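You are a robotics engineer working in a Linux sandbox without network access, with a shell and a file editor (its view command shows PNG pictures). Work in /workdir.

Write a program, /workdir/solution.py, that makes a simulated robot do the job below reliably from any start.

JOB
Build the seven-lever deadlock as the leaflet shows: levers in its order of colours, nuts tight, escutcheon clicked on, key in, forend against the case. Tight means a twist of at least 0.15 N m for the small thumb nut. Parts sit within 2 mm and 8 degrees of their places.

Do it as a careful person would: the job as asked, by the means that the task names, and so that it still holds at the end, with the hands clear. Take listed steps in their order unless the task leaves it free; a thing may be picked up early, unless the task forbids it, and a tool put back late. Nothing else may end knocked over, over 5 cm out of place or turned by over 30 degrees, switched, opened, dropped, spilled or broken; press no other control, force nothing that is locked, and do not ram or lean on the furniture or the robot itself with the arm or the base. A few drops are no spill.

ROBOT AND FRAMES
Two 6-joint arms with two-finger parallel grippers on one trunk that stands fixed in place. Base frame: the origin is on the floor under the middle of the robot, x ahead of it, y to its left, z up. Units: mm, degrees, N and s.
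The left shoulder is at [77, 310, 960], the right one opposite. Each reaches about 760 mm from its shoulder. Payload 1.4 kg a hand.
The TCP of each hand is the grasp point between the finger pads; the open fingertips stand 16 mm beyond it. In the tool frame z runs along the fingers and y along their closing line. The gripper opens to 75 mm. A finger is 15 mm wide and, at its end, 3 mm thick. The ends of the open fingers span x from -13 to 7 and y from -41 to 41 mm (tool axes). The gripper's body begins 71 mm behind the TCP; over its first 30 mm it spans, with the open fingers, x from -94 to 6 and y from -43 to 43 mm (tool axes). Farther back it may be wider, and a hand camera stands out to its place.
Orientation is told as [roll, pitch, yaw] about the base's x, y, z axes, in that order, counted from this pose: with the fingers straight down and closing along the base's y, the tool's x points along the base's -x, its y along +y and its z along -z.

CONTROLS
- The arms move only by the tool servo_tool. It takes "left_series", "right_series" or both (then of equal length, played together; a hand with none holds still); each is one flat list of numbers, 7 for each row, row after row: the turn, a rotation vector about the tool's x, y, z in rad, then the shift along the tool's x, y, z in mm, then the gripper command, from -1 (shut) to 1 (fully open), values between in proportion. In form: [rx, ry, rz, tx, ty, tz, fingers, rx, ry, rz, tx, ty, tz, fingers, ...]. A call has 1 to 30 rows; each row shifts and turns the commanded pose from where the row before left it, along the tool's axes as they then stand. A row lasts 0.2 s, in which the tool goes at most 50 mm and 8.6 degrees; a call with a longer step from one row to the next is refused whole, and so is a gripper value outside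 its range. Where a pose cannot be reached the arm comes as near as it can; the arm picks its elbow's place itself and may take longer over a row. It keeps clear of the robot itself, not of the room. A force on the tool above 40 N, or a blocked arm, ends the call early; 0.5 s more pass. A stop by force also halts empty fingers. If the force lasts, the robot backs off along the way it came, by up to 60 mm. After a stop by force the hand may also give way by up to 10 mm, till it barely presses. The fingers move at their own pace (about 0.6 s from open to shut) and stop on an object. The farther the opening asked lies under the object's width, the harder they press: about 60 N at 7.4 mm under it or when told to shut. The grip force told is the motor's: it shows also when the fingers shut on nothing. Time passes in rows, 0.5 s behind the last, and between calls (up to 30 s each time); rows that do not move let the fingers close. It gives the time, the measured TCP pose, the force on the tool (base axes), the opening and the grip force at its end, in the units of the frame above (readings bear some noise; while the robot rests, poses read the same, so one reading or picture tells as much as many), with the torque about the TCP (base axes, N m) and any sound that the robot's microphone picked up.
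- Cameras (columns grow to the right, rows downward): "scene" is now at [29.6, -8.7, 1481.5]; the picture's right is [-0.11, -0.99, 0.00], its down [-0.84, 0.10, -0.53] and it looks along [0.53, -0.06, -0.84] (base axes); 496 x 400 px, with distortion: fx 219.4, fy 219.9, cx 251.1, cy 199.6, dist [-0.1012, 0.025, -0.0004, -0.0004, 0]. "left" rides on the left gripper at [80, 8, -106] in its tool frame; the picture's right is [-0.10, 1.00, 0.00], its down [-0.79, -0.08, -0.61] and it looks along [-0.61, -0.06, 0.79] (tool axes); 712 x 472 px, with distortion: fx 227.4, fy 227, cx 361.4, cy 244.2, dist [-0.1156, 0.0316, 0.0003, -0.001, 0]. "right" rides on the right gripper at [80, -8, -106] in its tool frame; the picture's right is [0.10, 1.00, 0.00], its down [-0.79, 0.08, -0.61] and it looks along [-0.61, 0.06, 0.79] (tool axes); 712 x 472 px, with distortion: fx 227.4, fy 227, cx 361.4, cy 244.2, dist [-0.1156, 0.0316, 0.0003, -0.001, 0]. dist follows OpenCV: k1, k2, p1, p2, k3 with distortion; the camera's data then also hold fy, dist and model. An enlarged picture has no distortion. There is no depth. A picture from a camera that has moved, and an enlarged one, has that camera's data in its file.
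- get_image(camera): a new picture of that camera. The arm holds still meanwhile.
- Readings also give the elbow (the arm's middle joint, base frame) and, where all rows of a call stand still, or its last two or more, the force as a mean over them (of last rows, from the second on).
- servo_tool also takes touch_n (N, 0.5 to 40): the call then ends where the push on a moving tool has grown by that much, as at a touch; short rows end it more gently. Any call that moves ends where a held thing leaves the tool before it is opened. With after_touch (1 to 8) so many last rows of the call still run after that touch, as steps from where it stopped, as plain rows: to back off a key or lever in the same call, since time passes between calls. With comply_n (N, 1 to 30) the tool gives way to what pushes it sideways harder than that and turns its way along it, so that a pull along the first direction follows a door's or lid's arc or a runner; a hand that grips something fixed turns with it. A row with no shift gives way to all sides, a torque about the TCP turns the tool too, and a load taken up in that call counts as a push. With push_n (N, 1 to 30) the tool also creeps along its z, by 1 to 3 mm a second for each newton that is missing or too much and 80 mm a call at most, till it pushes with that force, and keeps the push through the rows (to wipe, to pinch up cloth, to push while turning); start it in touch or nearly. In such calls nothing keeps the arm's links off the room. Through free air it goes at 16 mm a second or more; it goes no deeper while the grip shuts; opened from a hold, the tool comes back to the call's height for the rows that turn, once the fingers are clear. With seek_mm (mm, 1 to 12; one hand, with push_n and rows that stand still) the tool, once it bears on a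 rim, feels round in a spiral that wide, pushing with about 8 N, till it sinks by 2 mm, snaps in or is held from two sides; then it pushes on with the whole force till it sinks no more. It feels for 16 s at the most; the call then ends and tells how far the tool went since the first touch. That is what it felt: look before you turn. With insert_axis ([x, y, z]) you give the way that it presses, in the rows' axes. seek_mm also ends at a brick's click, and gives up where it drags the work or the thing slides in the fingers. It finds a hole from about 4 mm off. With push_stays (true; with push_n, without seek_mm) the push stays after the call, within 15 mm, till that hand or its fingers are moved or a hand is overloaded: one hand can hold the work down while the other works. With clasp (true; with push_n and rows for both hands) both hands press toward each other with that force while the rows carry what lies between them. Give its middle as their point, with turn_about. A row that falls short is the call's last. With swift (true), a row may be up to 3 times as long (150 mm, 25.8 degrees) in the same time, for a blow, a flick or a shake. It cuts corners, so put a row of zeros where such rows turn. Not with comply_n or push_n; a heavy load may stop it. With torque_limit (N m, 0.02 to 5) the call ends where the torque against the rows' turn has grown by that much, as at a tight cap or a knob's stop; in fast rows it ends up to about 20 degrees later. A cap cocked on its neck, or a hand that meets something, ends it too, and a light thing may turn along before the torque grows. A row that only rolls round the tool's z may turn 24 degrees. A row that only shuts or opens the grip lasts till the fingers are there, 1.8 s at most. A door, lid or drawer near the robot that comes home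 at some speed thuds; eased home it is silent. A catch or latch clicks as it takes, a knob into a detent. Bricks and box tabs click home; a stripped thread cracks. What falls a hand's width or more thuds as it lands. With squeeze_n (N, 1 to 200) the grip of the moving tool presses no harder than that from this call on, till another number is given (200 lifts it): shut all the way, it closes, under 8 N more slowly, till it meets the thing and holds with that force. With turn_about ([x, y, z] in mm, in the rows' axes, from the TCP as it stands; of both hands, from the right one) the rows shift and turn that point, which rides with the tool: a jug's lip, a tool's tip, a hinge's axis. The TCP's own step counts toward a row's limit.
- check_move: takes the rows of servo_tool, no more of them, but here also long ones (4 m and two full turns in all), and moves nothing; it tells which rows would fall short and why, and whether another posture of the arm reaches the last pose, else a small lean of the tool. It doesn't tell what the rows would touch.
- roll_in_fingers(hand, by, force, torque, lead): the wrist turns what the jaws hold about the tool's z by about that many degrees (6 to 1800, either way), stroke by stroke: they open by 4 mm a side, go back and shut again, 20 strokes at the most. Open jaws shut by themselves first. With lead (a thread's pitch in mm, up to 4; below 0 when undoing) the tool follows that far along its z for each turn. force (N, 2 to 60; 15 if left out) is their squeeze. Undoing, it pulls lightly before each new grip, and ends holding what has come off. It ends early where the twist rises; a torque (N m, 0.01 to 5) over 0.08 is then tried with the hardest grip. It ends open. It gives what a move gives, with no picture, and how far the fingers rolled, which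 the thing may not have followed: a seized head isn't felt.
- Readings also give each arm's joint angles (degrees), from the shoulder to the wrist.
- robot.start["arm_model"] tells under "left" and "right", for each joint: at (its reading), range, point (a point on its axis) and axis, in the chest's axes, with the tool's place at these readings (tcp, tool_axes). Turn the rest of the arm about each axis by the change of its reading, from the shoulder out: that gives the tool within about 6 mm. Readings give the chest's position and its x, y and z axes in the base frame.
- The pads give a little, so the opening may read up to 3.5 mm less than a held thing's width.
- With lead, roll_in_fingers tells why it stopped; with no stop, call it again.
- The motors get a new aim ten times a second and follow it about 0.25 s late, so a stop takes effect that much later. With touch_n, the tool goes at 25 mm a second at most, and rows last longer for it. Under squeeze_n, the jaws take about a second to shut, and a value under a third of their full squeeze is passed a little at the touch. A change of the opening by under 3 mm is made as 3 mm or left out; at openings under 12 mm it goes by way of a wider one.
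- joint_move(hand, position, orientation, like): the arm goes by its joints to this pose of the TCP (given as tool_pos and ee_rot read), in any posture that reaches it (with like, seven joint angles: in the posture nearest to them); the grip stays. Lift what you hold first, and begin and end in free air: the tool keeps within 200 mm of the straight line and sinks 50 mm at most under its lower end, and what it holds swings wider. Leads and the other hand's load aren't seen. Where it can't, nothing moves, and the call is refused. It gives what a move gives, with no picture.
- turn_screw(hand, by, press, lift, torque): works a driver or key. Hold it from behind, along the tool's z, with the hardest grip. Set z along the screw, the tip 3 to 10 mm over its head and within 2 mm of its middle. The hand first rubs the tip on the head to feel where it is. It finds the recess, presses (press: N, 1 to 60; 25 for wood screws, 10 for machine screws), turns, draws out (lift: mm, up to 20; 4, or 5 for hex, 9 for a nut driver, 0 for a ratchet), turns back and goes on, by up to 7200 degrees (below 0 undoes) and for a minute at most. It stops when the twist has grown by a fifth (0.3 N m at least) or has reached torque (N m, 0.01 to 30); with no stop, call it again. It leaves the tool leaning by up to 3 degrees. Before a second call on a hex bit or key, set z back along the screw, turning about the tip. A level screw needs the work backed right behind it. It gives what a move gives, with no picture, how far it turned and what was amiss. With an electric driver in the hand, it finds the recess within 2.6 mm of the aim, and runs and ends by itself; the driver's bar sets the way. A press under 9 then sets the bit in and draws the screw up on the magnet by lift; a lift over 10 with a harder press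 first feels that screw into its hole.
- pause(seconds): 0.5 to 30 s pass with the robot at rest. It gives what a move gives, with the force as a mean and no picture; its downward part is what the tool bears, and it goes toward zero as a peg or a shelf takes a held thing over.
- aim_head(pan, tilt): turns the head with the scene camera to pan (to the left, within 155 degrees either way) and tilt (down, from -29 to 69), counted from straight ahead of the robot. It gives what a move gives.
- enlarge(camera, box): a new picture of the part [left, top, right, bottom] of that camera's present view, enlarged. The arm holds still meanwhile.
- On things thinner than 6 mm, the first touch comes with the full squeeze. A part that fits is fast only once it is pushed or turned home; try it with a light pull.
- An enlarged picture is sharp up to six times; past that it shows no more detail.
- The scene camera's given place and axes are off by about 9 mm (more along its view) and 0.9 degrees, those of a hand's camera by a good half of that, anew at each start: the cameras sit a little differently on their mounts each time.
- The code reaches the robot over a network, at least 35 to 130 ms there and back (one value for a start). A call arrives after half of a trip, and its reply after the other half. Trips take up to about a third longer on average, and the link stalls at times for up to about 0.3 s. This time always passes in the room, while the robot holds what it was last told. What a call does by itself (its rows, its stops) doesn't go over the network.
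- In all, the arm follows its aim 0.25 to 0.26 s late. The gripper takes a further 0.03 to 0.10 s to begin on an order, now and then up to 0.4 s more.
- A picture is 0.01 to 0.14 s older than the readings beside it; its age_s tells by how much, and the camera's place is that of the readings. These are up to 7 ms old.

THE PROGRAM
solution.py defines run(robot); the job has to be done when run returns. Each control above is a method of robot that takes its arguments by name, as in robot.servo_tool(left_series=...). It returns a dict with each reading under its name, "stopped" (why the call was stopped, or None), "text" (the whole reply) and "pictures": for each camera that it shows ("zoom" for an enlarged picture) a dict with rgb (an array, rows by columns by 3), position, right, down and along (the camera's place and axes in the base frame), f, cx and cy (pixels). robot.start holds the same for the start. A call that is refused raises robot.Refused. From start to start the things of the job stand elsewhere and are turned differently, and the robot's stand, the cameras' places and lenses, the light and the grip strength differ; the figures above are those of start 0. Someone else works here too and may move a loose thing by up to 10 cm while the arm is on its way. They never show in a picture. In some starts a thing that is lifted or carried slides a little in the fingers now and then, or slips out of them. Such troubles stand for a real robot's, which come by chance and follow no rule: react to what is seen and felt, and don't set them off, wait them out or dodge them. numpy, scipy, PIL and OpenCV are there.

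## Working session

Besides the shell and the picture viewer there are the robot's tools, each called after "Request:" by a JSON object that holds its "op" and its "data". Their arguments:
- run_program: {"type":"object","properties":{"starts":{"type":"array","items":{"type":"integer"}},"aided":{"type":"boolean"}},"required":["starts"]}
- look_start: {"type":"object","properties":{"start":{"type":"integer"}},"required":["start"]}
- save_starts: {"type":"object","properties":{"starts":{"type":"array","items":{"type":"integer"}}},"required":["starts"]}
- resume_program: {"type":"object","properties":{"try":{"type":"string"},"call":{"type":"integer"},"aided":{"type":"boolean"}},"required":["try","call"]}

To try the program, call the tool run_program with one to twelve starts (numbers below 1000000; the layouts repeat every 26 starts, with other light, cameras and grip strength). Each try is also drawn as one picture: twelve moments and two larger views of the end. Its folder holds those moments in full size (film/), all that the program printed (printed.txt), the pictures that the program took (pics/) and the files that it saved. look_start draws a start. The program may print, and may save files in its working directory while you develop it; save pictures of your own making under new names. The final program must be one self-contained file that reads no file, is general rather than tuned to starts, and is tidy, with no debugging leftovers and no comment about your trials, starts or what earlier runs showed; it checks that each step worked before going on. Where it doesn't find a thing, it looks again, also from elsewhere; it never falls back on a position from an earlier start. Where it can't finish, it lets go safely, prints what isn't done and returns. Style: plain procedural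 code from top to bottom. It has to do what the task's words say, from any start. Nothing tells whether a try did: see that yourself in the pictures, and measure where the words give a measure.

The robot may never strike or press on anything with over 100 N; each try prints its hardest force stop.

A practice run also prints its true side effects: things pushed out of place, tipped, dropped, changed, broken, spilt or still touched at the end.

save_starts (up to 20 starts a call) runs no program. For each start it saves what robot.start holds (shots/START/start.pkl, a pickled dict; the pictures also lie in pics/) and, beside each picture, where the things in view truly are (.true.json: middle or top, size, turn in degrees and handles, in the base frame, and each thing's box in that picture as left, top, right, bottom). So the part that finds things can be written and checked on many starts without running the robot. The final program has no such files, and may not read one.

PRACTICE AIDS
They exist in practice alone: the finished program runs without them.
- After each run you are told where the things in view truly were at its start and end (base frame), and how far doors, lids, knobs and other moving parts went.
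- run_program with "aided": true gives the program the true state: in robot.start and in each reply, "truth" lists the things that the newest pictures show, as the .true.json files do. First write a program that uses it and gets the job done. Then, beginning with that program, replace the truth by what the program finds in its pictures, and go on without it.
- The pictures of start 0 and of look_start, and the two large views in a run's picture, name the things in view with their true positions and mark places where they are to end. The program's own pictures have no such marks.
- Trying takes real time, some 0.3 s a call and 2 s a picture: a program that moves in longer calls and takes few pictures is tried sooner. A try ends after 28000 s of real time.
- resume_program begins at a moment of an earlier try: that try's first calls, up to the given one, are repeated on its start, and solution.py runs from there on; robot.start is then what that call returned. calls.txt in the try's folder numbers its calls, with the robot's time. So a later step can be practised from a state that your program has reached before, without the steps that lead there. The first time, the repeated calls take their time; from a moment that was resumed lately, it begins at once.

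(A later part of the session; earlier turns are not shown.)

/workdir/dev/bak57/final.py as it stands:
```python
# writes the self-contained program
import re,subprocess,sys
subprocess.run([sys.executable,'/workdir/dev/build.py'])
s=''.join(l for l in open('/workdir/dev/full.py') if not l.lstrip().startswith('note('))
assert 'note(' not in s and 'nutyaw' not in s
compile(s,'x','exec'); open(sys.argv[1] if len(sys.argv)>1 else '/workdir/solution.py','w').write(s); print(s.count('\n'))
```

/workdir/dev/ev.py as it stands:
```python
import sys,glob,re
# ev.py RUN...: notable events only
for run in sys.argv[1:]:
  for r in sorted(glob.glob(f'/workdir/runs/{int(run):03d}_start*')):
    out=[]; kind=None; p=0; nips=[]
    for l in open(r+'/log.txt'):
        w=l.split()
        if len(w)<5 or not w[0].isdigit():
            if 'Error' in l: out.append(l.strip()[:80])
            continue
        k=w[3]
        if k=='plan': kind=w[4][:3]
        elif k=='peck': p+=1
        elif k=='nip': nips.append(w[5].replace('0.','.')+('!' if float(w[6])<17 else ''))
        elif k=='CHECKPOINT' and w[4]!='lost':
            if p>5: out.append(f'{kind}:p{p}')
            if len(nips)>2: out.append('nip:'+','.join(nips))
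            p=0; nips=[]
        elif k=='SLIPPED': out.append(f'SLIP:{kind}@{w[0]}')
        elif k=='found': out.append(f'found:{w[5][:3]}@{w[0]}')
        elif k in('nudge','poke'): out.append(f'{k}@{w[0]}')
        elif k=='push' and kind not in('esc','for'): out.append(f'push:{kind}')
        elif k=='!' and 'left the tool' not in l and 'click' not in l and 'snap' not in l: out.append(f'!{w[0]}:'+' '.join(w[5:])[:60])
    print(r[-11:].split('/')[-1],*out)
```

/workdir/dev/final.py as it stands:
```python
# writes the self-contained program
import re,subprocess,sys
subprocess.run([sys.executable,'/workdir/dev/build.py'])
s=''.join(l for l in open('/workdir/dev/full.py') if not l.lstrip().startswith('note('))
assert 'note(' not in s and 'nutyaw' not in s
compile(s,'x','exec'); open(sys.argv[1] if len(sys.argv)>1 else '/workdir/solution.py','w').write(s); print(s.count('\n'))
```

Request:
{"op": "run_program", "data": {"starts": [130,131,132,133,134,135,136,137,138,139], "aided": true}}

```text
start 130: the program ran to its end; ended at 1898 s after 683 calls; force stops 0; side effects: none; picture: runs/074_start130/film.png
truly, at the start (base frame, mm): deadlock slide middle [428.0, -296.0, 751.0], turned 108.0 degrees; key guide middle [450.0, -3.0, 751.0], turned -79.0 degrees; deadlock lever middle [428.0, 257.0, 759.0], turned -160.0 degrees; deadlock lever middle [596.0, 258.0, 759.0], turned 164.0 degrees; deadlock lever middle [391.0, 367.0, 759.0], turned -161.0 degrees; deadlock lever middle [571.0, 145.0, 759.0], turned 169.0 degrees; deadlock lever middle [446.0, 202.0, 759.0], turned -165.0 degrees; deadlock lever middle [409.0, 312.0, 759.0], turned -161.0 degrees; deadlock lever middle [583.0, 202.0, 759.0], turned 169.0 degrees; deadlock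 cover middle [416.0, -130.0, 760.0], turned -98.0 degrees; deadlock key middle [674.0, -136.0, 781.0], turned -68.0 degrees; deadlock forend middle [721.0, -309.0, 763.0], turned -73.0 degrees; small thumb nut middle [556.0, -249.0, 745.0], turned 98.0 degrees; small thumb nut middle [597.0, -337.0, 745.0], turned 122.0 degrees; keyhole escutcheon middle [504.0, -191.0, 746.0], turned 160.0 degrees; cover rest middle [416.0, -130.0, 749.0], turned -98.0 degrees
truly, at the end (base frame, mm): deadlock slide middle [545.0, -19.0, 776.0], turned -89.0 degrees; key guide middle [520.0, -1.0, 776.0], turned -90.0 degrees; deadlock lever middle [545.0, 4.0, 770.0], turned -89.0 degrees; deadlock lever middle [545.0, 4.0, 783.0], turned -90.0 degrees; deadlock lever middle [545.0, 4.0, 775.0], turned -89.0 degrees; deadlock lever middle [545.0, 4.0, 778.0], turned -89.0 degrees; deadlock lever middle [545.0, 4.0, 780.0], turned -90.0 degrees; deadlock lever middle [545.0, 4.0, 773.0], turned -89.0 degrees; deadlock lever middle [545.0, 4.0, 786.0], turned -90.0 degrees; deadlock cover middle [608.0, 2.0, 748.0], turned -93.0 degrees; deadlock key middle [674.0, -136.0, 781.0], turned -68.0 degrees; deadlock forend middle [721.0, -309.0, 763.0], turned -73.0 degrees; small thumb nut middle [556.0, -249.0, 745.0], turned 98.0 degrees; small thumb nut middle [597.0, -337.0, 745.0], turned 122.0 degrees; keyhole escutcheon middle [504.0, -191.0, 746.0], turned 160.0 degrees; long lever rest middle [418.0, 284.0, 749.0], turned -72.0 degrees
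Stopped: no hand can take the cover to its place. Not done: cover, nut, nut, escutcheon, key, forend.

start 131: the program ran to its end; ended at 638 s after 166 calls; force stops 0; side effects: none; picture: runs/074_start131/film.png
truly, at the start (base frame, mm): deadlock slide middle [279.0, -35.0, 751.0], turned -115.0 degrees; key guide middle [322.0, -162.0, 751.0], turned -164.0 degrees; deadlock lever middle [257.0, 197.0, 759.0], turned 171.0 degrees; deadlock lever middle [400.0, 341.0, 759.0], turned 164.0 degrees; deadlock lever middle [280.0, 311.0, 759.0], turned 170.0 degrees; deadlock lever middle [373.0, 229.0, 759.0], turned 169.0 degrees; deadlock lever middle [246.0, 140.0, 759.0], turned 166.0 degrees; deadlock lever middle [269.0, 254.0, 759.0], turned 170.0 degrees; deadlock lever middle [386.0, 285.0, 759.0], turned 169.0 degrees; deadlock cover middle [379.0, -76.0, 760.0], turned -109.0 degrees; deadlock key middle [554.0, -136.0, 781.0], turned -64.0 degrees; deadlock forend middle [498.0, -259.0, 763.0], turned -82.0 degrees; small thumb nut middle [328.0, -246.0, 745.0], turned 129.0 degrees; small thumb nut middle [482.0, -407.0, 745.0], turned -75.0 degrees; keyhole escutcheon middle [378.0, -249.0, 746.0], turned -114.0 degrees; cover rest middle [379.0, -76.0, 749.0], turned -109.0 degrees
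truly, at the end (base frame, mm): deadlock slide middle [400.0, 28.0, 777.0], turned -81.0 degrees; key guide middle [370.0, 49.0, 776.0], turned -90.0 degrees; deadlock lever middle [257.0, 197.0, 759.0], turned 171.0 degrees; deadlock lever middle [400.0, 341.0, 759.0], turned 164.0 degrees; deadlock lever middle [280.0, 311.0, 759.0], turned 170.0 degrees; deadlock lever middle [373.0, 229.0, 759.0], turned 169.0 degrees; deadlock lever middle [246.0, 140.0, 759.0], turned 166.0 degrees; deadlock lever middle [269.0, 254.0, 759.0], turned 170.0 degrees; deadlock lever middle [386.0, 285.0, 759.0], turned 169.0 degrees; deadlock cover middle [379.0, -76.0, 760.0], turned -109.0 degrees; deadlock key middle [554.0, -136.0, 781.0], turned -64.0 degrees; deadlock forend middle [498.0, -259.0, 763.0], turned -82.0 degrees; small thumb nut middle [328.0, -246.0, 745.0], turned 129.0 degrees; small thumb nut middle [482.0, -407.0, 745.0], turned -75.0 degrees; keyhole escutcheon middle [378.0, -249.0, 746.0], turned -114.0 degrees; latch plate middle [285.0, -611.0, 760.0], turned 3.0 degrees
Stopped: no hand can take the slide to its place. Not done: slide, lever, lever, lever, lever, lever, lever, lever, cover, nut, nut, escutcheon, key, forend.

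start 132: the program ran to its end; ended at 1257 s after 502 calls; force stops 0; side effects: none; picture: runs/074_start132/film.png
truly, at the start (base frame, mm): deadlock slide middle [236.0, 73.0, 751.0], turned 13.0 degrees; key guide middle [347.0, -235.0, 751.0], turned 137.0 degrees; deadlock lever middle [267.0, 305.0, 759.0], turned -152.0 degrees; deadlock lever middle [420.0, 308.0, 759.0], turned 174.0 degrees; deadlock lever middle [217.0, 410.0, 759.0], turned -153.0 degrees; deadlock lever middle [415.0, 192.0, 759.0], turned 179.0 degrees; deadlock lever middle [292.0, 253.0, 759.0], turned -158.0 degrees; deadlock lever middle [242.0, 358.0, 759.0], turned -153.0 degrees; deadlock lever middle [418.0, 250.0, 759.0], turned 179.0 degrees; deadlock cover middle [373.0, -76.0, 760.0], turned -117.0 degrees; deadlock key middle [521.0, -131.0, 781.0], turned -72.0 degrees; deadlock forend middle [527.0, -318.0, 763.0], turned -80.0 degrees; small thumb nut middle [197.0, -199.0, 745.0], turned 19.0 degrees; small thumb nut middle [438.0, -309.0, 745.0], turned 43.0 degrees; keyhole escutcheon middle [281.0, -250.0, 746.0], turned 85.0 degrees; short lever rest middle [418.0, 250.0, 749.0], turned -93.0 degrees
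truly, at the end (base frame, mm): deadlock slide middle [395.0, 31.0, 776.0], turned -90.0 degrees; key guide middle [370.0, 49.0, 776.0], turned -90.0 degrees; deadlock lever middle [395.0, 54.0, 770.0], turned -90.0 degrees; deadlock lever middle [395.0, 54.0, 783.0], turned -90.0 degrees; deadlock lever middle [395.0, 54.0, 775.0], turned -90.0 degrees; deadlock lever middle [395.0, 54.0, 786.0], turned -90.0 degrees; deadlock lever middle [395.0, 54.0, 780.0], turned -90.0 degrees; deadlock lever middle [396.0, 54.0, 773.0], turned -88.0 degrees; deadlock lever middle [395.0, 54.0, 778.0], turned -90.0 degrees; deadlock cover middle [385.0, 45.0, 790.0], turned -90.0 degrees; deadlock key middle [521.0, -131.0, 781.0], turned -72.0 degrees; deadlock forend middle [527.0, -318.0, 763.0], turned -80.0 degrees; small thumb nut middle [369.0, 9.0, 802.0], turned -32.0 degrees; small thumb nut middle [368.0, 84.0, 802.0], turned -23.0 degrees; keyhole escutcheon middle [190.0, -266.0, 746.0], turned 78.0 degrees; long lever rest middle [256.0, 330.0, 749.0], turned -65.0 degrees
Stopped: no hand can take the escutcheon to its place. Not done: escutcheon, key, forend.

start 133: the program ran to its end; ended at 1264 s after 373 calls; force stops 0; side effects: none; picture: runs/074_start133/film.png
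truly, at the start (base frame, mm): deadlock slide middle [252.0, -254.0, 751.0], turned -143.0 degrees; key guide middle [512.0, -21.0, 751.0], turned 20.0 degrees; deadlock lever middle [219.0, 117.0, 759.0], turned 163.0 degrees; deadlock lever middle [459.0, 173.0, 759.0], turned -164.0 degrees; deadlock lever middle [257.0, 226.0, 759.0], turned 162.0 degrees; deadlock lever middle [496.0, 63.0, 759.0], turned -159.0 degrees; deadlock lever middle [200.0, 62.0, 759.0], turned 158.0 degrees; deadlock lever middle [238.0, 171.0, 759.0], turned 162.0 degrees; deadlock lever middle [478.0, 118.0, 759.0], turned -159.0 degrees; deadlock cover middle [270.0, -60.0, 760.0], turned -102.0 degrees; deadlock key middle [517.0, -208.0, 781.0], turned -73.0 degrees; deadlock forend middle [511.0, -364.0, 763.0], turned -69.0 degrees; small thumb nut middle [393.0, -309.0, 745.0], turned 62.0 degrees; small thumb nut middle [256.0, -362.0, 745.0], turned 96.0 degrees; keyhole escutcheon middle [380.0, -225.0, 746.0], turned 31.0 degrees; long lever rest middle [229.0, 144.0, 749.0], turned -109.0 degrees
truly, at the end (base frame, mm): deadlock slide middle [395.0, -19.0, 776.0], turned -90.0 degrees; key guide middle [370.0, -1.0, 776.0], turned -90.0 degrees; deadlock lever middle [395.0, 4.0, 770.0], turned -90.0 degrees; deadlock lever middle [459.0, 173.0, 759.0], turned -164.0 degrees; deadlock lever middle [395.0, 4.0, 775.0], turned -90.0 degrees; deadlock lever middle [395.0, 4.0, 778.0], turned -90.0 degrees; deadlock lever middle [161.0, 78.0, 753.0], turned 155.0 degrees; deadlock lever middle [395.0, 4.0, 773.0], turned -90.0 degrees; deadlock lever middle [478.0, 118.0, 759.0], turned -159.0 degrees; deadlock cover middle [270.0, -60.0, 760.0], turned -102.0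 degrees; deadlock key middle [517.0, -208.0, 781.0], turned -73.0 degrees; deadlock forend middle [511.0, -364.0, 763.0], turned -69.0 degrees; small thumb nut middle [393.0, -309.0, 745.0], turned 62.0 degrees; small thumb nut middle [256.0, -362.0, 745.0], turned 96.0 degrees; keyhole escutcheon middle [380.0, -225.0, 746.0], turned 31.0 degrees; latch plate middle [285.0, -661.0, 760.0], turned 3.0 degrees
Stopped: the lever is nowhere to be seen. Not done: lever, lever, lever, cover, nut, nut, escutcheon, key, forend.

start 134: the program ran to its end; ended at 1280 s after 579 calls; force stops 0; side effects: none; picture: runs/074_start134/film.png
truly, at the start (base frame, mm): deadlock slide middle [294.0, 26.0, 751.0], turned 102.0 degrees; key guide middle [452.0, -313.0, 751.0], turned 174.0 degrees; deadlock lever middle [365.0, 241.0, 759.0], turned 179.0 degrees; deadlock lever middle [513.0, 305.0, 759.0], turned -177.0 degrees; deadlock lever middle [371.0, 357.0, 759.0], turned 178.0 degrees; deadlock lever middle [526.0, 190.0, 759.0], turned -172.0 degrees; deadlock lever middle [362.0, 183.0, 759.0], turned 174.0 degrees; deadlock lever middle [368.0, 299.0, 759.0], turned 178.0 degrees; deadlock lever middle [520.0, 247.0, 759.0], turned -172.0 degrees; deadlock cover middle [344.0, -174.0, 760.0], turned -121.0 degrees; deadlock key middle [538.0, -81.0, 781.0], turned -104.0 degrees; deadlock forend middle [547.0, -292.0, 763.0], turned -98.0 degrees; small thumb nut middle [262.0, -148.0, 745.0], turned -124.0 degrees; small thumb nut middle [476.0, -383.0, 745.0], turned -64.0 degrees; keyhole escutcheon middle [373.0, -308.0, 746.0], turned -67.0 degrees; long lever rest middle [367.0, 270.0, 749.0], turned -93.0 degrees
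truly, at the end (base frame, mm): deadlock slide middle [445.0, -19.0, 776.0], turned -90.0 degrees; key guide middle [420.0, -1.0, 776.0], turned -90.0 degrees; deadlock lever middle [445.0, 4.0, 770.0], turned -91.0 degrees; deadlock lever middle [445.0, 4.0, 783.0], turned -90.0 degrees; deadlock lever middle [445.0, 4.0, 775.0], turned -89.0 degrees; deadlock lever middle [445.0, 4.0, 786.0], turned -90.0 degrees; deadlock lever middle [445.0, 4.0, 780.0], turned -90.0 degrees; deadlock lever middle [445.0, 4.0, 773.0], turned -90.0 degrees; deadlock lever middle [445.0, 4.0, 778.0], turned -90.0 degrees; deadlock cover middle [435.0, -5.0, 790.0], turned -91.0 degrees; deadlock key middle [424.0, -1.0, 800.0], turned -90.0 degrees; deadlock forend middle [435.0, -57.0, 774.0], turned -90.0 degrees; small thumb nut middle [419.0, -41.0, 802.0], turned 146.0 degrees; small thumb nut middle [418.0, 34.0, 802.0], turned 166.0 degrees; keyhole escutcheon middle [420.0, -1.0, 794.0], turned -91.0 degrees; long lever rest middle [367.0, 270.0, 749.0], turned -93.0 degrees
The deadlock is built.

start 135: the program ran to its end; ended at 2223 s after 843 calls; force stops 0; side effects: none; picture: runs/074_start135/film.png
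truly, at the start (base frame, mm): deadlock slide middle [385.0, -352.0, 751.0], turned 12.0 degrees; key guide middle [311.0, 86.0, 751.0], turned 134.0 degrees; deadlock lever middle [318.0, 354.0, 759.0], turned 166.0 degrees; deadlock lever middle [500.0, 363.0, 759.0], turned 175.0 degrees; deadlock lever middle [350.0, 466.0, 759.0], turned 165.0 degrees; deadlock lever middle [496.0, 247.0, 759.0], turned 180.0 degrees; deadlock lever middle [301.0, 299.0, 759.0], turned 161.0 degrees; deadlock lever middle [334.0, 410.0, 759.0], turned 165.0 degrees; deadlock lever middle [498.0, 305.0, 759.0], turned 180.0 degrees; deadlock cover middle [343.0, -68.0, 760.0], turned -67.0 degrees; deadlock key middle [529.0, -42.0, 781.0], turned -58.0 degrees; deadlock forend middle [668.0, -199.0, 763.0], turned -80.0 degrees; small thumb nut middle [228.0, -173.0, 745.0], turned 20.0 degrees; small thumb nut middle [522.0, -254.0, 745.0], turned -120.0 degrees; keyhole escutcheon middle [401.0, -196.0, 746.0], turned -95.0 degrees; latch plate middle [335.0, -561.0, 760.0], turned 3.0 degrees
truly, at the end (base frame, mm): deadlock slide middle [445.0, 82.0, 776.0], turned -90.0 degrees; key guide middle [420.0, 99.0, 776.0], turned -90.0 degrees; deadlock lever middle [444.0, 104.0, 770.0], turned -91.0 degrees; deadlock lever middle [445.0, 104.0, 783.0], turned -90.0 degrees; deadlock lever middle [445.0, 104.0, 775.0], turned -90.0 degrees; deadlock lever middle [445.0, 104.0, 786.0], turned -90.0 degrees; deadlock lever middle [445.0, 104.0, 780.0], turned -90.0 degrees; deadlock lever middle [445.0, 104.0, 773.0], turned -90.0 degrees; deadlock lever middle [445.0, 104.0, 778.0], turned -90.0 degrees; deadlock cover middle [435.0, 95.0, 790.0], turned -91.0 degrees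; deadlock key middle [424.0, 99.0, 800.0], turned -90.0 degrees; deadlock forend middle [435.0, 43.0, 774.0], turned -90.0 degrees; small thumb nut middle [419.0, 59.0, 802.0], turned -98.0 degrees; small thumb nut middle [418.0, 134.0, 802.0], turned -90.0 degrees; keyhole escutcheon middle [420.0, 99.0, 794.0], turned -91.0 degrees; long lever rest middle [326.0, 382.0, 749.0], turned -106.0 degrees
The deadlock is built.

start 136: the program ran to its end; ended at 2801 s after 839 calls; force stops 0; side effects: none; picture: runs/074_start136/film.png
truly, at the start (base frame, mm): deadlock slide middle [378.0, -59.0, 751.0], turned 177.0 degrees; key guide middle [411.0, -152.0, 751.0], turned 67.0 degrees; deadlock lever middle [444.0, 153.0, 759.0], turned 178.0 degrees; deadlock lever middle [567.0, 252.0, 759.0], turned 179.0 degrees; deadlock lever middle [453.0, 269.0, 759.0], turned 177.0 degrees; deadlock lever middle [571.0, 136.0, 759.0], turned -176.0 degrees; deadlock lever middle [439.0, 96.0, 759.0], turned 173.0 degrees; deadlock lever middle [448.0, 211.0, 759.0], turned 177.0 degrees; deadlock lever middle [569.0, 194.0, 759.0], turned -176.0 degrees; deadlock cover middle [594.0, -179.0, 760.0], turned -104.0 degrees; deadlock key middle [664.0, -290.0, 781.0], turned -76.0 degrees; deadlock forend middle [639.0, -383.0, 763.0], turned -80.0 degrees; small thumb nut middle [436.0, -203.0, 745.0], turned 151.0 degrees; small thumb nut middle [491.0, -416.0, 745.0], turned -94.0 degrees; keyhole escutcheon middle [487.0, -193.0, 746.0], turned -112.0 degrees; latch plate middle [435.0, -711.0, 760.0], turned 3.0 degrees
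truly, at the end (base frame, mm): deadlock slide middle [545.0, -69.0, 776.0], turned -90.0 degrees; key guide middle [520.0, -51.0, 776.0], turned -90.0 degrees; deadlock lever middle [545.0, -46.0, 770.0], turned -90.0 degrees; deadlock lever middle [545.0, -46.0, 775.0], turned -89.0 degrees; deadlock lever middle [545.0, -46.0, 778.0], turned -90.0 degrees; deadlock lever middle [545.0, -46.0, 780.0], turned -89.0 degrees; deadlock lever middle [545.0, -46.0, 773.0], turned -90.0 degrees; deadlock lever middle [545.0, -46.0, 786.0], turned -90.0 degrees; deadlock cover middle [535.0, -55.0, 790.0], turned -90.0 degrees; deadlock key middle [523.0, -52.0, 800.0], turned -90.0 degrees; deadlock forend middle [591.0, -285.0, 772.0], turned -81.0 degrees; small thumb nut middle [519.0, -91.0, 802.0], turned -79.0 degrees; small thumb nut middle [518.0, -16.0, 802.0], turned 41.0 degrees; keyhole escutcheon middle [520.0, -51.0, 794.0], turned -90.0 degrees; latch plate middle [435.0, -711.0, 760.0], turned 3.0 degrees; long lever rest middle [446.0, 182.0, 749.0], turned -94.0 degrees
Stopped: the forend is nowhere to be seen. Not done: forend.

start 137: the program ran to its end; ended at 3138 s after 903 calls; force stops 0; side effects: none; picture: runs/074_start137/film.png
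truly, at the start (base frame, mm): deadlock slide middle [266.0, -10.0, 751.0], turned 110.0 degrees; key guide middle [240.0, -375.0, 751.0], turned 112.0 degrees; deadlock lever middle [306.0, 253.0, 759.0], turned -171.0 degrees; deadlock lever middle [414.0, 186.0, 759.0], turned -156.0 degrees; deadlock lever middle [292.0, 368.0, 759.0], turned -172.0 degrees; deadlock lever middle [466.0, 82.0, 759.0], turned -151.0 degrees; deadlock lever middle [314.0, 195.0, 759.0], turned -176.0 degrees; deadlock lever middle [299.0, 310.0, 759.0], turned -172.0 degrees; deadlock lever middle [440.0, 134.0, 759.0], turned -151.0 degrees; deadlock cover middle [452.0, -110.0, 760.0], turned -63.0 degrees; deadlock key middle [474.0, -254.0, 781.0], turned -98.0 degrees; deadlock forend middle [600.0, -300.0, 763.0], turned -114.0 degrees; small thumb nut middle [317.0, -330.0, 745.0], turned -15.0 degrees; small thumb nut middle [390.0, -389.0, 745.0], turned 3.0 degrees; keyhole escutcheon middle [311.0, -185.0, 746.0], turned 106.0 degrees; cover rest middle [452.0, -110.0, 749.0], turned -63.0 degrees
truly, at the end (base frame, mm): deadlock slide middle [395.0, -19.0, 776.0], turned -90.0 degrees; key guide middle [370.0, -1.0, 776.0], turned -90.0 degrees; deadlock lever middle [395.0, 4.0, 770.0], turned -90.0 degrees; deadlock lever middle [395.0, 4.0, 783.0], turned -90.0 degrees; deadlock lever middle [395.0, 4.0, 775.0], turned -90.0 degrees; deadlock lever middle [395.0, 4.0, 778.0], turned -90.0 degrees; deadlock lever middle [395.0, 4.0, 780.0], turned -90.0 degrees; deadlock lever middle [395.0, 4.0, 773.0], turned -90.0 degrees; deadlock lever middle [395.0, 4.0, 786.0], turned -90.0 degrees; deadlock cover middle [435.0, -51.0, 771.0], turned -113.0 degrees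; deadlock key middle [274.0, -106.0, 781.0], turned 32.0 degrees; deadlock forend middle [600.0, -300.0, 763.0], turned -114.0 degrees; small thumb nut middle [317.0, -330.0, 745.0], turned -15.0 degrees; small thumb nut middle [390.0, -389.0, 745.0], turned 3.0 degrees; keyhole escutcheon middle [310.0, -185.0, 746.0], turned 106.0 degrees; long lever rest middle [326.0, 288.0, 749.0], turned -84.0 degrees
Stopped: the cover cannot be taken. Not done: cover, nut, nut, escutcheon, key, forend.

start 138: the program ran to its end; ended at 1796 s after 667 calls; force stops 0; side effects: none; picture: runs/074_start138/film.png
truly, at the start (base frame, mm): deadlock slide middle [337.0, -119.0, 751.0], turned -170.0 degrees; key guide middle [579.0, -257.0, 751.0], turned -39.0 degrees; deadlock lever middle [304.0, 192.0, 759.0], turned 169.0 degrees; deadlock lever middle [452.0, 331.0, 759.0], turned -175.0 degrees; deadlock lever middle [330.0, 305.0, 759.0], turned 168.0 degrees; deadlock lever middle [469.0, 216.0, 759.0], turned -170.0 degrees; deadlock lever middle [291.0, 136.0, 759.0], turned 164.0 degrees; deadlock lever middle [317.0, 249.0, 759.0], turned 168.0 degrees; deadlock lever middle [461.0, 273.0, 759.0], turned -170.0 degrees; deadlock cover middle [463.0, -60.0, 760.0], turned -80.0 degrees; deadlock key middle [588.0, -83.0, 781.0], turned -71.0 degrees; deadlock forend middle [671.0, -296.0, 763.0], turned -112.0 degrees; small thumb nut middle [501.0, -304.0, 745.0], turned 143.0 degrees; small thumb nut middle [531.0, -398.0, 745.0], turned 9.0 degrees; keyhole escutcheon middle [392.0, -290.0, 746.0], turned -118.0 degrees; long lever rest middle [310.0, 221.0, 749.0], turned -103.0 degrees
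truly, at the end (base frame, mm): deadlock slide middle [495.0, 31.0, 776.0], turned -90.0 degrees; key guide middle [470.0, 49.0, 776.0], turned -90.0 degrees; deadlock lever middle [496.0, 54.0, 770.0], turned -89.0 degrees; deadlock lever middle [495.0, 54.0, 783.0], turned -90.0 degrees; deadlock lever middle [496.0, 54.0, 775.0], turned -89.0 degrees; deadlock lever middle [495.0, 54.0, 786.0], turned -90.0 degrees; deadlock lever middle [495.0, 54.0, 780.0], turned -90.0 degrees; deadlock lever middle [496.0, 54.0, 773.0], turned -88.0 degrees; deadlock lever middle [495.0, 54.0, 778.0], turned -89.0 degrees; deadlock cover middle [485.0, 45.0, 790.0], turned -90.0 degrees; deadlock key middle [588.0, -83.0, 781.0], turned -70.0 degrees; deadlock forend middle [671.0, -296.0, 763.0], turned -112.0 degrees; small thumb nut middle [468.0, 84.0, 802.0], turned -94.0 degrees; small thumb nut middle [600.0, -40.0, 750.0], turned -157.0 degrees; keyhole escutcheon middle [392.0, -290.0, 746.0], turned -118.0 degrees; latch plate middle [385.0, -611.0, 760.0], turned 3.0 degrees
Stopped: the nut is nowhere to be seen. Not done: nut, escutcheon, key, forend.

start 139: the program ran to its end; ended at 53 s after 90 calls; force stops 0; side effects: none; picture: runs/074_start139/film.png
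truly, at the start (base frame, mm): deadlock slide middle [319.0, -170.0, 751.0], turned -66.0 degrees; key guide middle [523.0, -289.0, 751.0], turned -171.0 degrees; deadlock lever middle [366.0, 157.0, 759.0], turned -153.0 degrees; deadlock lever middle [519.0, 290.0, 759.0], turned 174.0 degrees; deadlock lever middle [318.0, 263.0, 759.0], turned -154.0 degrees; deadlock lever middle [514.0, 174.0, 759.0], turned 179.0 degrees; deadlock lever middle [390.0, 104.0, 759.0], turned -158.0 degrees; deadlock lever middle [342.0, 210.0, 759.0], turned -154.0 degrees; deadlock lever middle [517.0, 232.0, 759.0], turned 179.0 degrees; deadlock cover middle [437.0, -159.0, 760.0], turned -103.0 degrees; deadlock key middle [567.0, -145.0, 781.0], turned -116.0 degrees; deadlock forend middle [528.0, -374.0, 763.0], turned -70.0 degrees; small thumb nut middle [300.0, -310.0, 745.0], turned -30.0 degrees; small thumb nut middle [413.0, -416.0, 745.0], turned 143.0 degrees; keyhole escutcheon middle [601.0, -262.0, 746.0], turned 58.0 degrees; cover rest middle [437.0, -159.0, 749.0], turned -103.0 degrees
truly, at the end (base frame, mm): deadlock slide middle [319.0, -170.0, 751.0], turned -66.0 degrees; key guide middle [523.0, -289.0, 751.0], turned -171.0 degrees; deadlock lever middle [366.0, 157.0, 759.0], turned -153.0 degrees; deadlock lever middle [519.0, 290.0, 759.0], turned 174.0 degrees; deadlock lever middle [318.0, 263.0, 759.0], turned -154.0 degrees; deadlock lever middle [514.0, 174.0, 759.0], turned 179.0 degrees; deadlock lever middle [390.0, 104.0, 759.0], turned -158.0 degrees; deadlock lever middle [342.0, 210.0, 759.0], turned -154.0 degrees; deadlock lever middle [517.0, 232.0, 759.0], turned 179.0 degrees; deadlock cover middle [437.0, -159.0, 760.0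], turned -103.0 degrees; deadlock key middle [567.0, -145.0, 781.0], turned -116.0 degrees; deadlock forend middle [528.0, -374.0, 763.0], turned -70.0 degrees; small thumb nut middle [300.0, -310.0, 745.0], turned -30.0 degrees; small thumb nut middle [413.0, -416.0, 745.0], turned 143.0 degrees; keyhole escutcheon middle [601.0, -262.0, 746.0], turned 58.0 degrees; latch plate middle [385.0, -661.0, 760.0], turned 3.0 degrees
Stopped: the leaflet or the case is nowhere to be seen. Not done: the whole job.
```

```bash
cd /workdir/dev; python3 final.py; python3 ev.py 74 | cut -c1-420
```

```text
2501 lines
2470
74_start130 SLIP:gui@65 found:gui@80 SLIP:sli@109 found:sli@116 SLIP:lev@149 found:lev@157 lev:p9 SLIP:lev@347 found:lev@355 SLIP:cov@453 found:cov@488 nudge@488 found:cov@501 nudge@501 found:cov@531 nudge@531 found:cov@561 nudge@561 found:cov@587 found:cov@612 found:cov@642 found:cov@670 nudge@670 found:cov@682
74_start131 SLIP:gui@65 found:gui@73 SLIP:sli@105 found:sli@138 nudge@138 found:sli@149 found:sli@153 found:sli@157 found:sli@161 found:sli@165
74_start132 SLIP:gui@66 found:gui@73 SLIP:cov@320 found:cov@329 SLIP:nut@360 found:nut@379 nudge@399 found:nut@412 found:esc@458 found:esc@466 found:esc@474 found:esc@482 found:esc@490 found:esc@498
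74_start133 found:sli@82 SLIP:lev@210 found:lev@219 SLIP:lev@272
74_start134 SLIP:sli@84 found:sli@107 SLIP:lev@202 found:lev@210 SLIP:lev@323 found:lev@330 SLIP:cov@360 found:cov@367 esc:p16
74_start135 SLIP:sli@109 found:sli@135 SLIP:lev@300 found:lev@307 SLIP:cov@388 found:cov@423 found:cov@451 nudge@451 found:cov@458 found:cov@476 nudge@476 found:cov@484 found:cov@511 nudge@511 found:cov@518 SLIP:nut@591 found:nut@598 SLIP:key@688 found:key@695 SLIP:for@759 found:for@768 for:p6
74_start136 SLIP:gui@62 found:gui@70 SLIP:cov@354 found:cov@361 found:nut@405 SLIP:nut@416 found:nut@423 SLIP:esc@479 found:esc@487 SLIP:key@536 !539:None heard: thud found:key@568 SLIP:key@602 found:key@611 SLIP:for@652 found:for@689 nudge@689 found:for@698 nudge@698 found:for@733 nudge@733
74_start137 SLIP:gui@88 found:gui@95 SLIP:sli@150 found:sli@174 SLIP:lev@305 found:lev@312 SLIP:cov@382 found:cov@432 found:cov@540 found:cov@649 found:cov@694 SLIP:cov@717 found:cov@749 found:cov@769 found:cov@799 found:cov@830 found:cov@884
74_start138 SLIP:lev@105 found:lev@130 nudge@134 found:lev@178 SLIP:lev@226 found:lev@233 found:lev@262 found:lev@352 SLIP:lev@390 found:lev@397 found:lev@442 SLIP:cov@476 found:cov@483 nudge@483 found:cov@496 SLIP:nut@533 found:nut@540 SLIP:nut@572
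74_start139
```

```bash
cd /workdir/dev; ls; wc -l *.py; ls ../runs | tail -15; ls ../runs/074_start139; ls ../runs/074_start139/pics; cat ../runs/074_start139/printed.txt | head -30
```

```text
__pycache__
a.py
act.py
b1.py
bak32
bak35
bak37
bak52
bak57
bak59
bak67
build.py
c10.py
c11.py
c3.py
c4.py
c5.py
c6.py
c7.py
c8.py
c9.py
case2.pkl
case3.pkl
caseT.pkl
dbg.py
dropstub.py
e.py
e1.py
e2.py
e3.py
e4.py
e5.py
ed.py
ev.py
f1.py
f10.py
f11.py
f12.py
f2.py
f3.py
f4.py
f5.py
f6.py
f7.py
f8.py
f9.py
final.py
final_063.py
final_064.py
final_068_candidate.py
fing.pkl
fit.py
full.py
g1.py
g2.py
grasp.py
harness.py
job.py
k1.py
k2.py
k3.py
k4.py
k5.py
k6.py
k7.py
kin.py
layouts.pkl
lg.sh
look.py
lv.py
m1.py
m2.py
m3.py
memlog.sh
old.py
old_files
p1.py
p2.py
p3.py
p4.py
p5.py
p6.py
p7.py
p8.py
p9.py
parts.py
plan.py
q1.py
r108.py
raw.py
res.sh
rob0.py
s1.py
s2.py
s3.py
s4.py
s5.py
safe_043.py
see.py
shape.py
sm.py
stub.py
t1.py
t2.py
t3.py
t4.py
t5.py
v.py
vw.py
w2.py
x1.py
x2.py
x3.py
x4.py
x5.py
z.py
z2.py
    13 a.py
   203 act.py
    14 b1.py
    21 build.py
    17 c10.py
    24 c11.py
    35 c3.py
     5 c4.py
    26 c5.py
    12 c6.py
     6 c7.py
    17 c8.py
    18 c9.py
    55 dbg.py
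     5 dropstub.py
    32 e.py
    67 e1.py
    20 e2.py
    21 e3.py
    22 e4.py
    10 e5.py
     4 ed.py
    24 ev.py
    39 f1.py
    13 f10.py
     6 f11.py
    14 f12.py
    13 f2.py
     4 f3.py
    14 f4.py
    18 f5.py
    18 f6.py
    14 f7.py
    17 f8.py
    12 f9.py
     6 final.py
  2401 final_063.py
  2414 final_064.py
  2429 final_068_candidate.py
   401 fit.py
  2501 full.py
    13 g1.py
     8 g2.py
   373 grasp.py
   127 harness.py
    93 job.py
    29 k1.py
    16 k2.py
    27 k3.py
    66 k4.py
    35 k5.py
    10 k6.py
    27 k7.py
   129 kin.py
   609 look.py
    17 lv.py
    37 m1.py
    38 m2.py
    10 m3.py
  2326 old.py
    12 p1.py
    32 p2.py
    22 p3.py
    11 p4.py
    29 p5.py
    18 p6.py
    12 p7.py
    12 p8.py
    18 p9.py
   153 parts.py
   185 plan.py
    24 q1.py
    10 r108.py
     9 raw.py
    60 rob0.py
    13 s1.py
    16 s2.py
    18 s3.py
    20 s4.py
    15 s5.py
  2290 safe_043.py
   257 see.py
    96 shape.py
    21 sm.py
     3 stub.py
     8 t1.py
     7 t2.py
     6 t3.py
    12 t4.py
    14 t5.py
     6 v.py
    29 vw.py
    29 w2.py
    43 x1.py
    64 x2.py
     8 x3.py
    28 x4.py
     9 x5.py
    10 z.py
    10 z2.py
 18634 total
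069_start46
070_start111
071_start51
072_start51
073_start48
074_start130
074_start131
074_start132
074_start133
074_start134
074_start135
074_start136
074_start137
074_start138
074_start139
calls.txt
film
film.png
glide.txt
log.txt
pics
printed.txt
solution.py
v
000_left.json
000_left.png
000_right.json
000_right.png
000_scene.json
000_scene.png
007_scene.json
007_scene.png
008_zoom.json
008_zoom.png
009_zoom.json
009_zoom.png
010_zoom.json
010_zoom.png
011_zoom.json
011_zoom.png
012_zoom.json
012_zoom.png
013_zoom.json
013_zoom.png
014_zoom.json
014_zoom.png
015_zoom.json
015_zoom.png
016_zoom.json
016_zoom.png
017_zoom.json
017_zoom.png
018_zoom.json
018_zoom.png
019_zoom.json
019_zoom.png
020_zoom.json
020_zoom.png
021_zoom.json
021_zoom.png
022_zoom.json
022_zoom.png
023_zoom.json
023_zoom.png
024_zoom.json
024_zoom.png
027_scene.json
027_scene.png
028_zoom.json
028_zoom.png
029_zoom.json
029_zoom.png
030_zoom.json
030_zoom.png
031_zoom.json
031_zoom.png
032_zoom.json
032_zoom.png
033_zoom.json
033_zoom.png
034_zoom.json
034_zoom.png
035_zoom.json
035_zoom.png
036_zoom.json
036_zoom.png
037_zoom.json
037_zoom.png
038_zoom.json
038_zoom.png
039_zoom.json
039_zoom.png
040_zoom.json
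040_zoom.png
041_zoom.json
041_zoom.png
042_zoom.json
042_zoom.png
043_zoom.json
043_zoom.png
044_zoom.json
044_zoom.png
047_scene.json
047_scene.png
048_zoom.json
048_zoom.png
049_zoom.json
049_zoom.png
050_zoom.json
050_zoom.png
051_zoom.json
051_zoom.png
052_zoom.json
052_zoom.png
053_zoom.json
053_zoom.png
054_zoom.json
054_zoom.png
055_zoom.json
055_zoom.png
056_zoom.json
056_zoom.png
057_zoom.json
057_zoom.png
058_zoom.json
058_zoom.png
059_zoom.json
059_zoom.png
060_zoom.json
060_zoom.png
061_zoom.json
061_zoom.png
062_zoom.json
062_zoom.png
063_zoom.json
063_zoom.png
064_zoom.json
064_zoom.png
065_zoom.json
065_zoom.png
066_zoom.json
066_zoom.png
067_zoom.json
067_zoom.png
068_zoom.json
068_zoom.png
069_zoom.json
069_zoom.png
072_scene.json
072_scene.png
073_zoom.json
073_zoom.png
074_zoom.json
074_zoom.png
075_zoom.json
075_zoom.png
076_zoom.json
076_zoom.png
077_zoom.json
077_zoom.png
078_zoom.json
078_zoom.png
079_zoom.json
079_zoom.png
080_zoom.json
080_zoom.png
081_zoom.json
081_zoom.png
082_zoom.json
082_zoom.png
083_zoom.json
083_zoom.png
084_zoom.json
084_zoom.png
085_zoom.json
085_zoom.png
086_zoom.json
086_zoom.png
087_zoom.json
087_zoom.png
088_zoom.json
088_zoom.png
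089_zoom.json
089_zoom.png
090_zoom.json
090_zoom.png
091_zoom.json
091_zoom.png
092_zoom.json
092_zoom.png
093_zoom.json
093_zoom.png
094_zoom.json
094_zoom.png
Stopped: the leaflet or the case is nowhere to be seen. Not done: the whole job.
```

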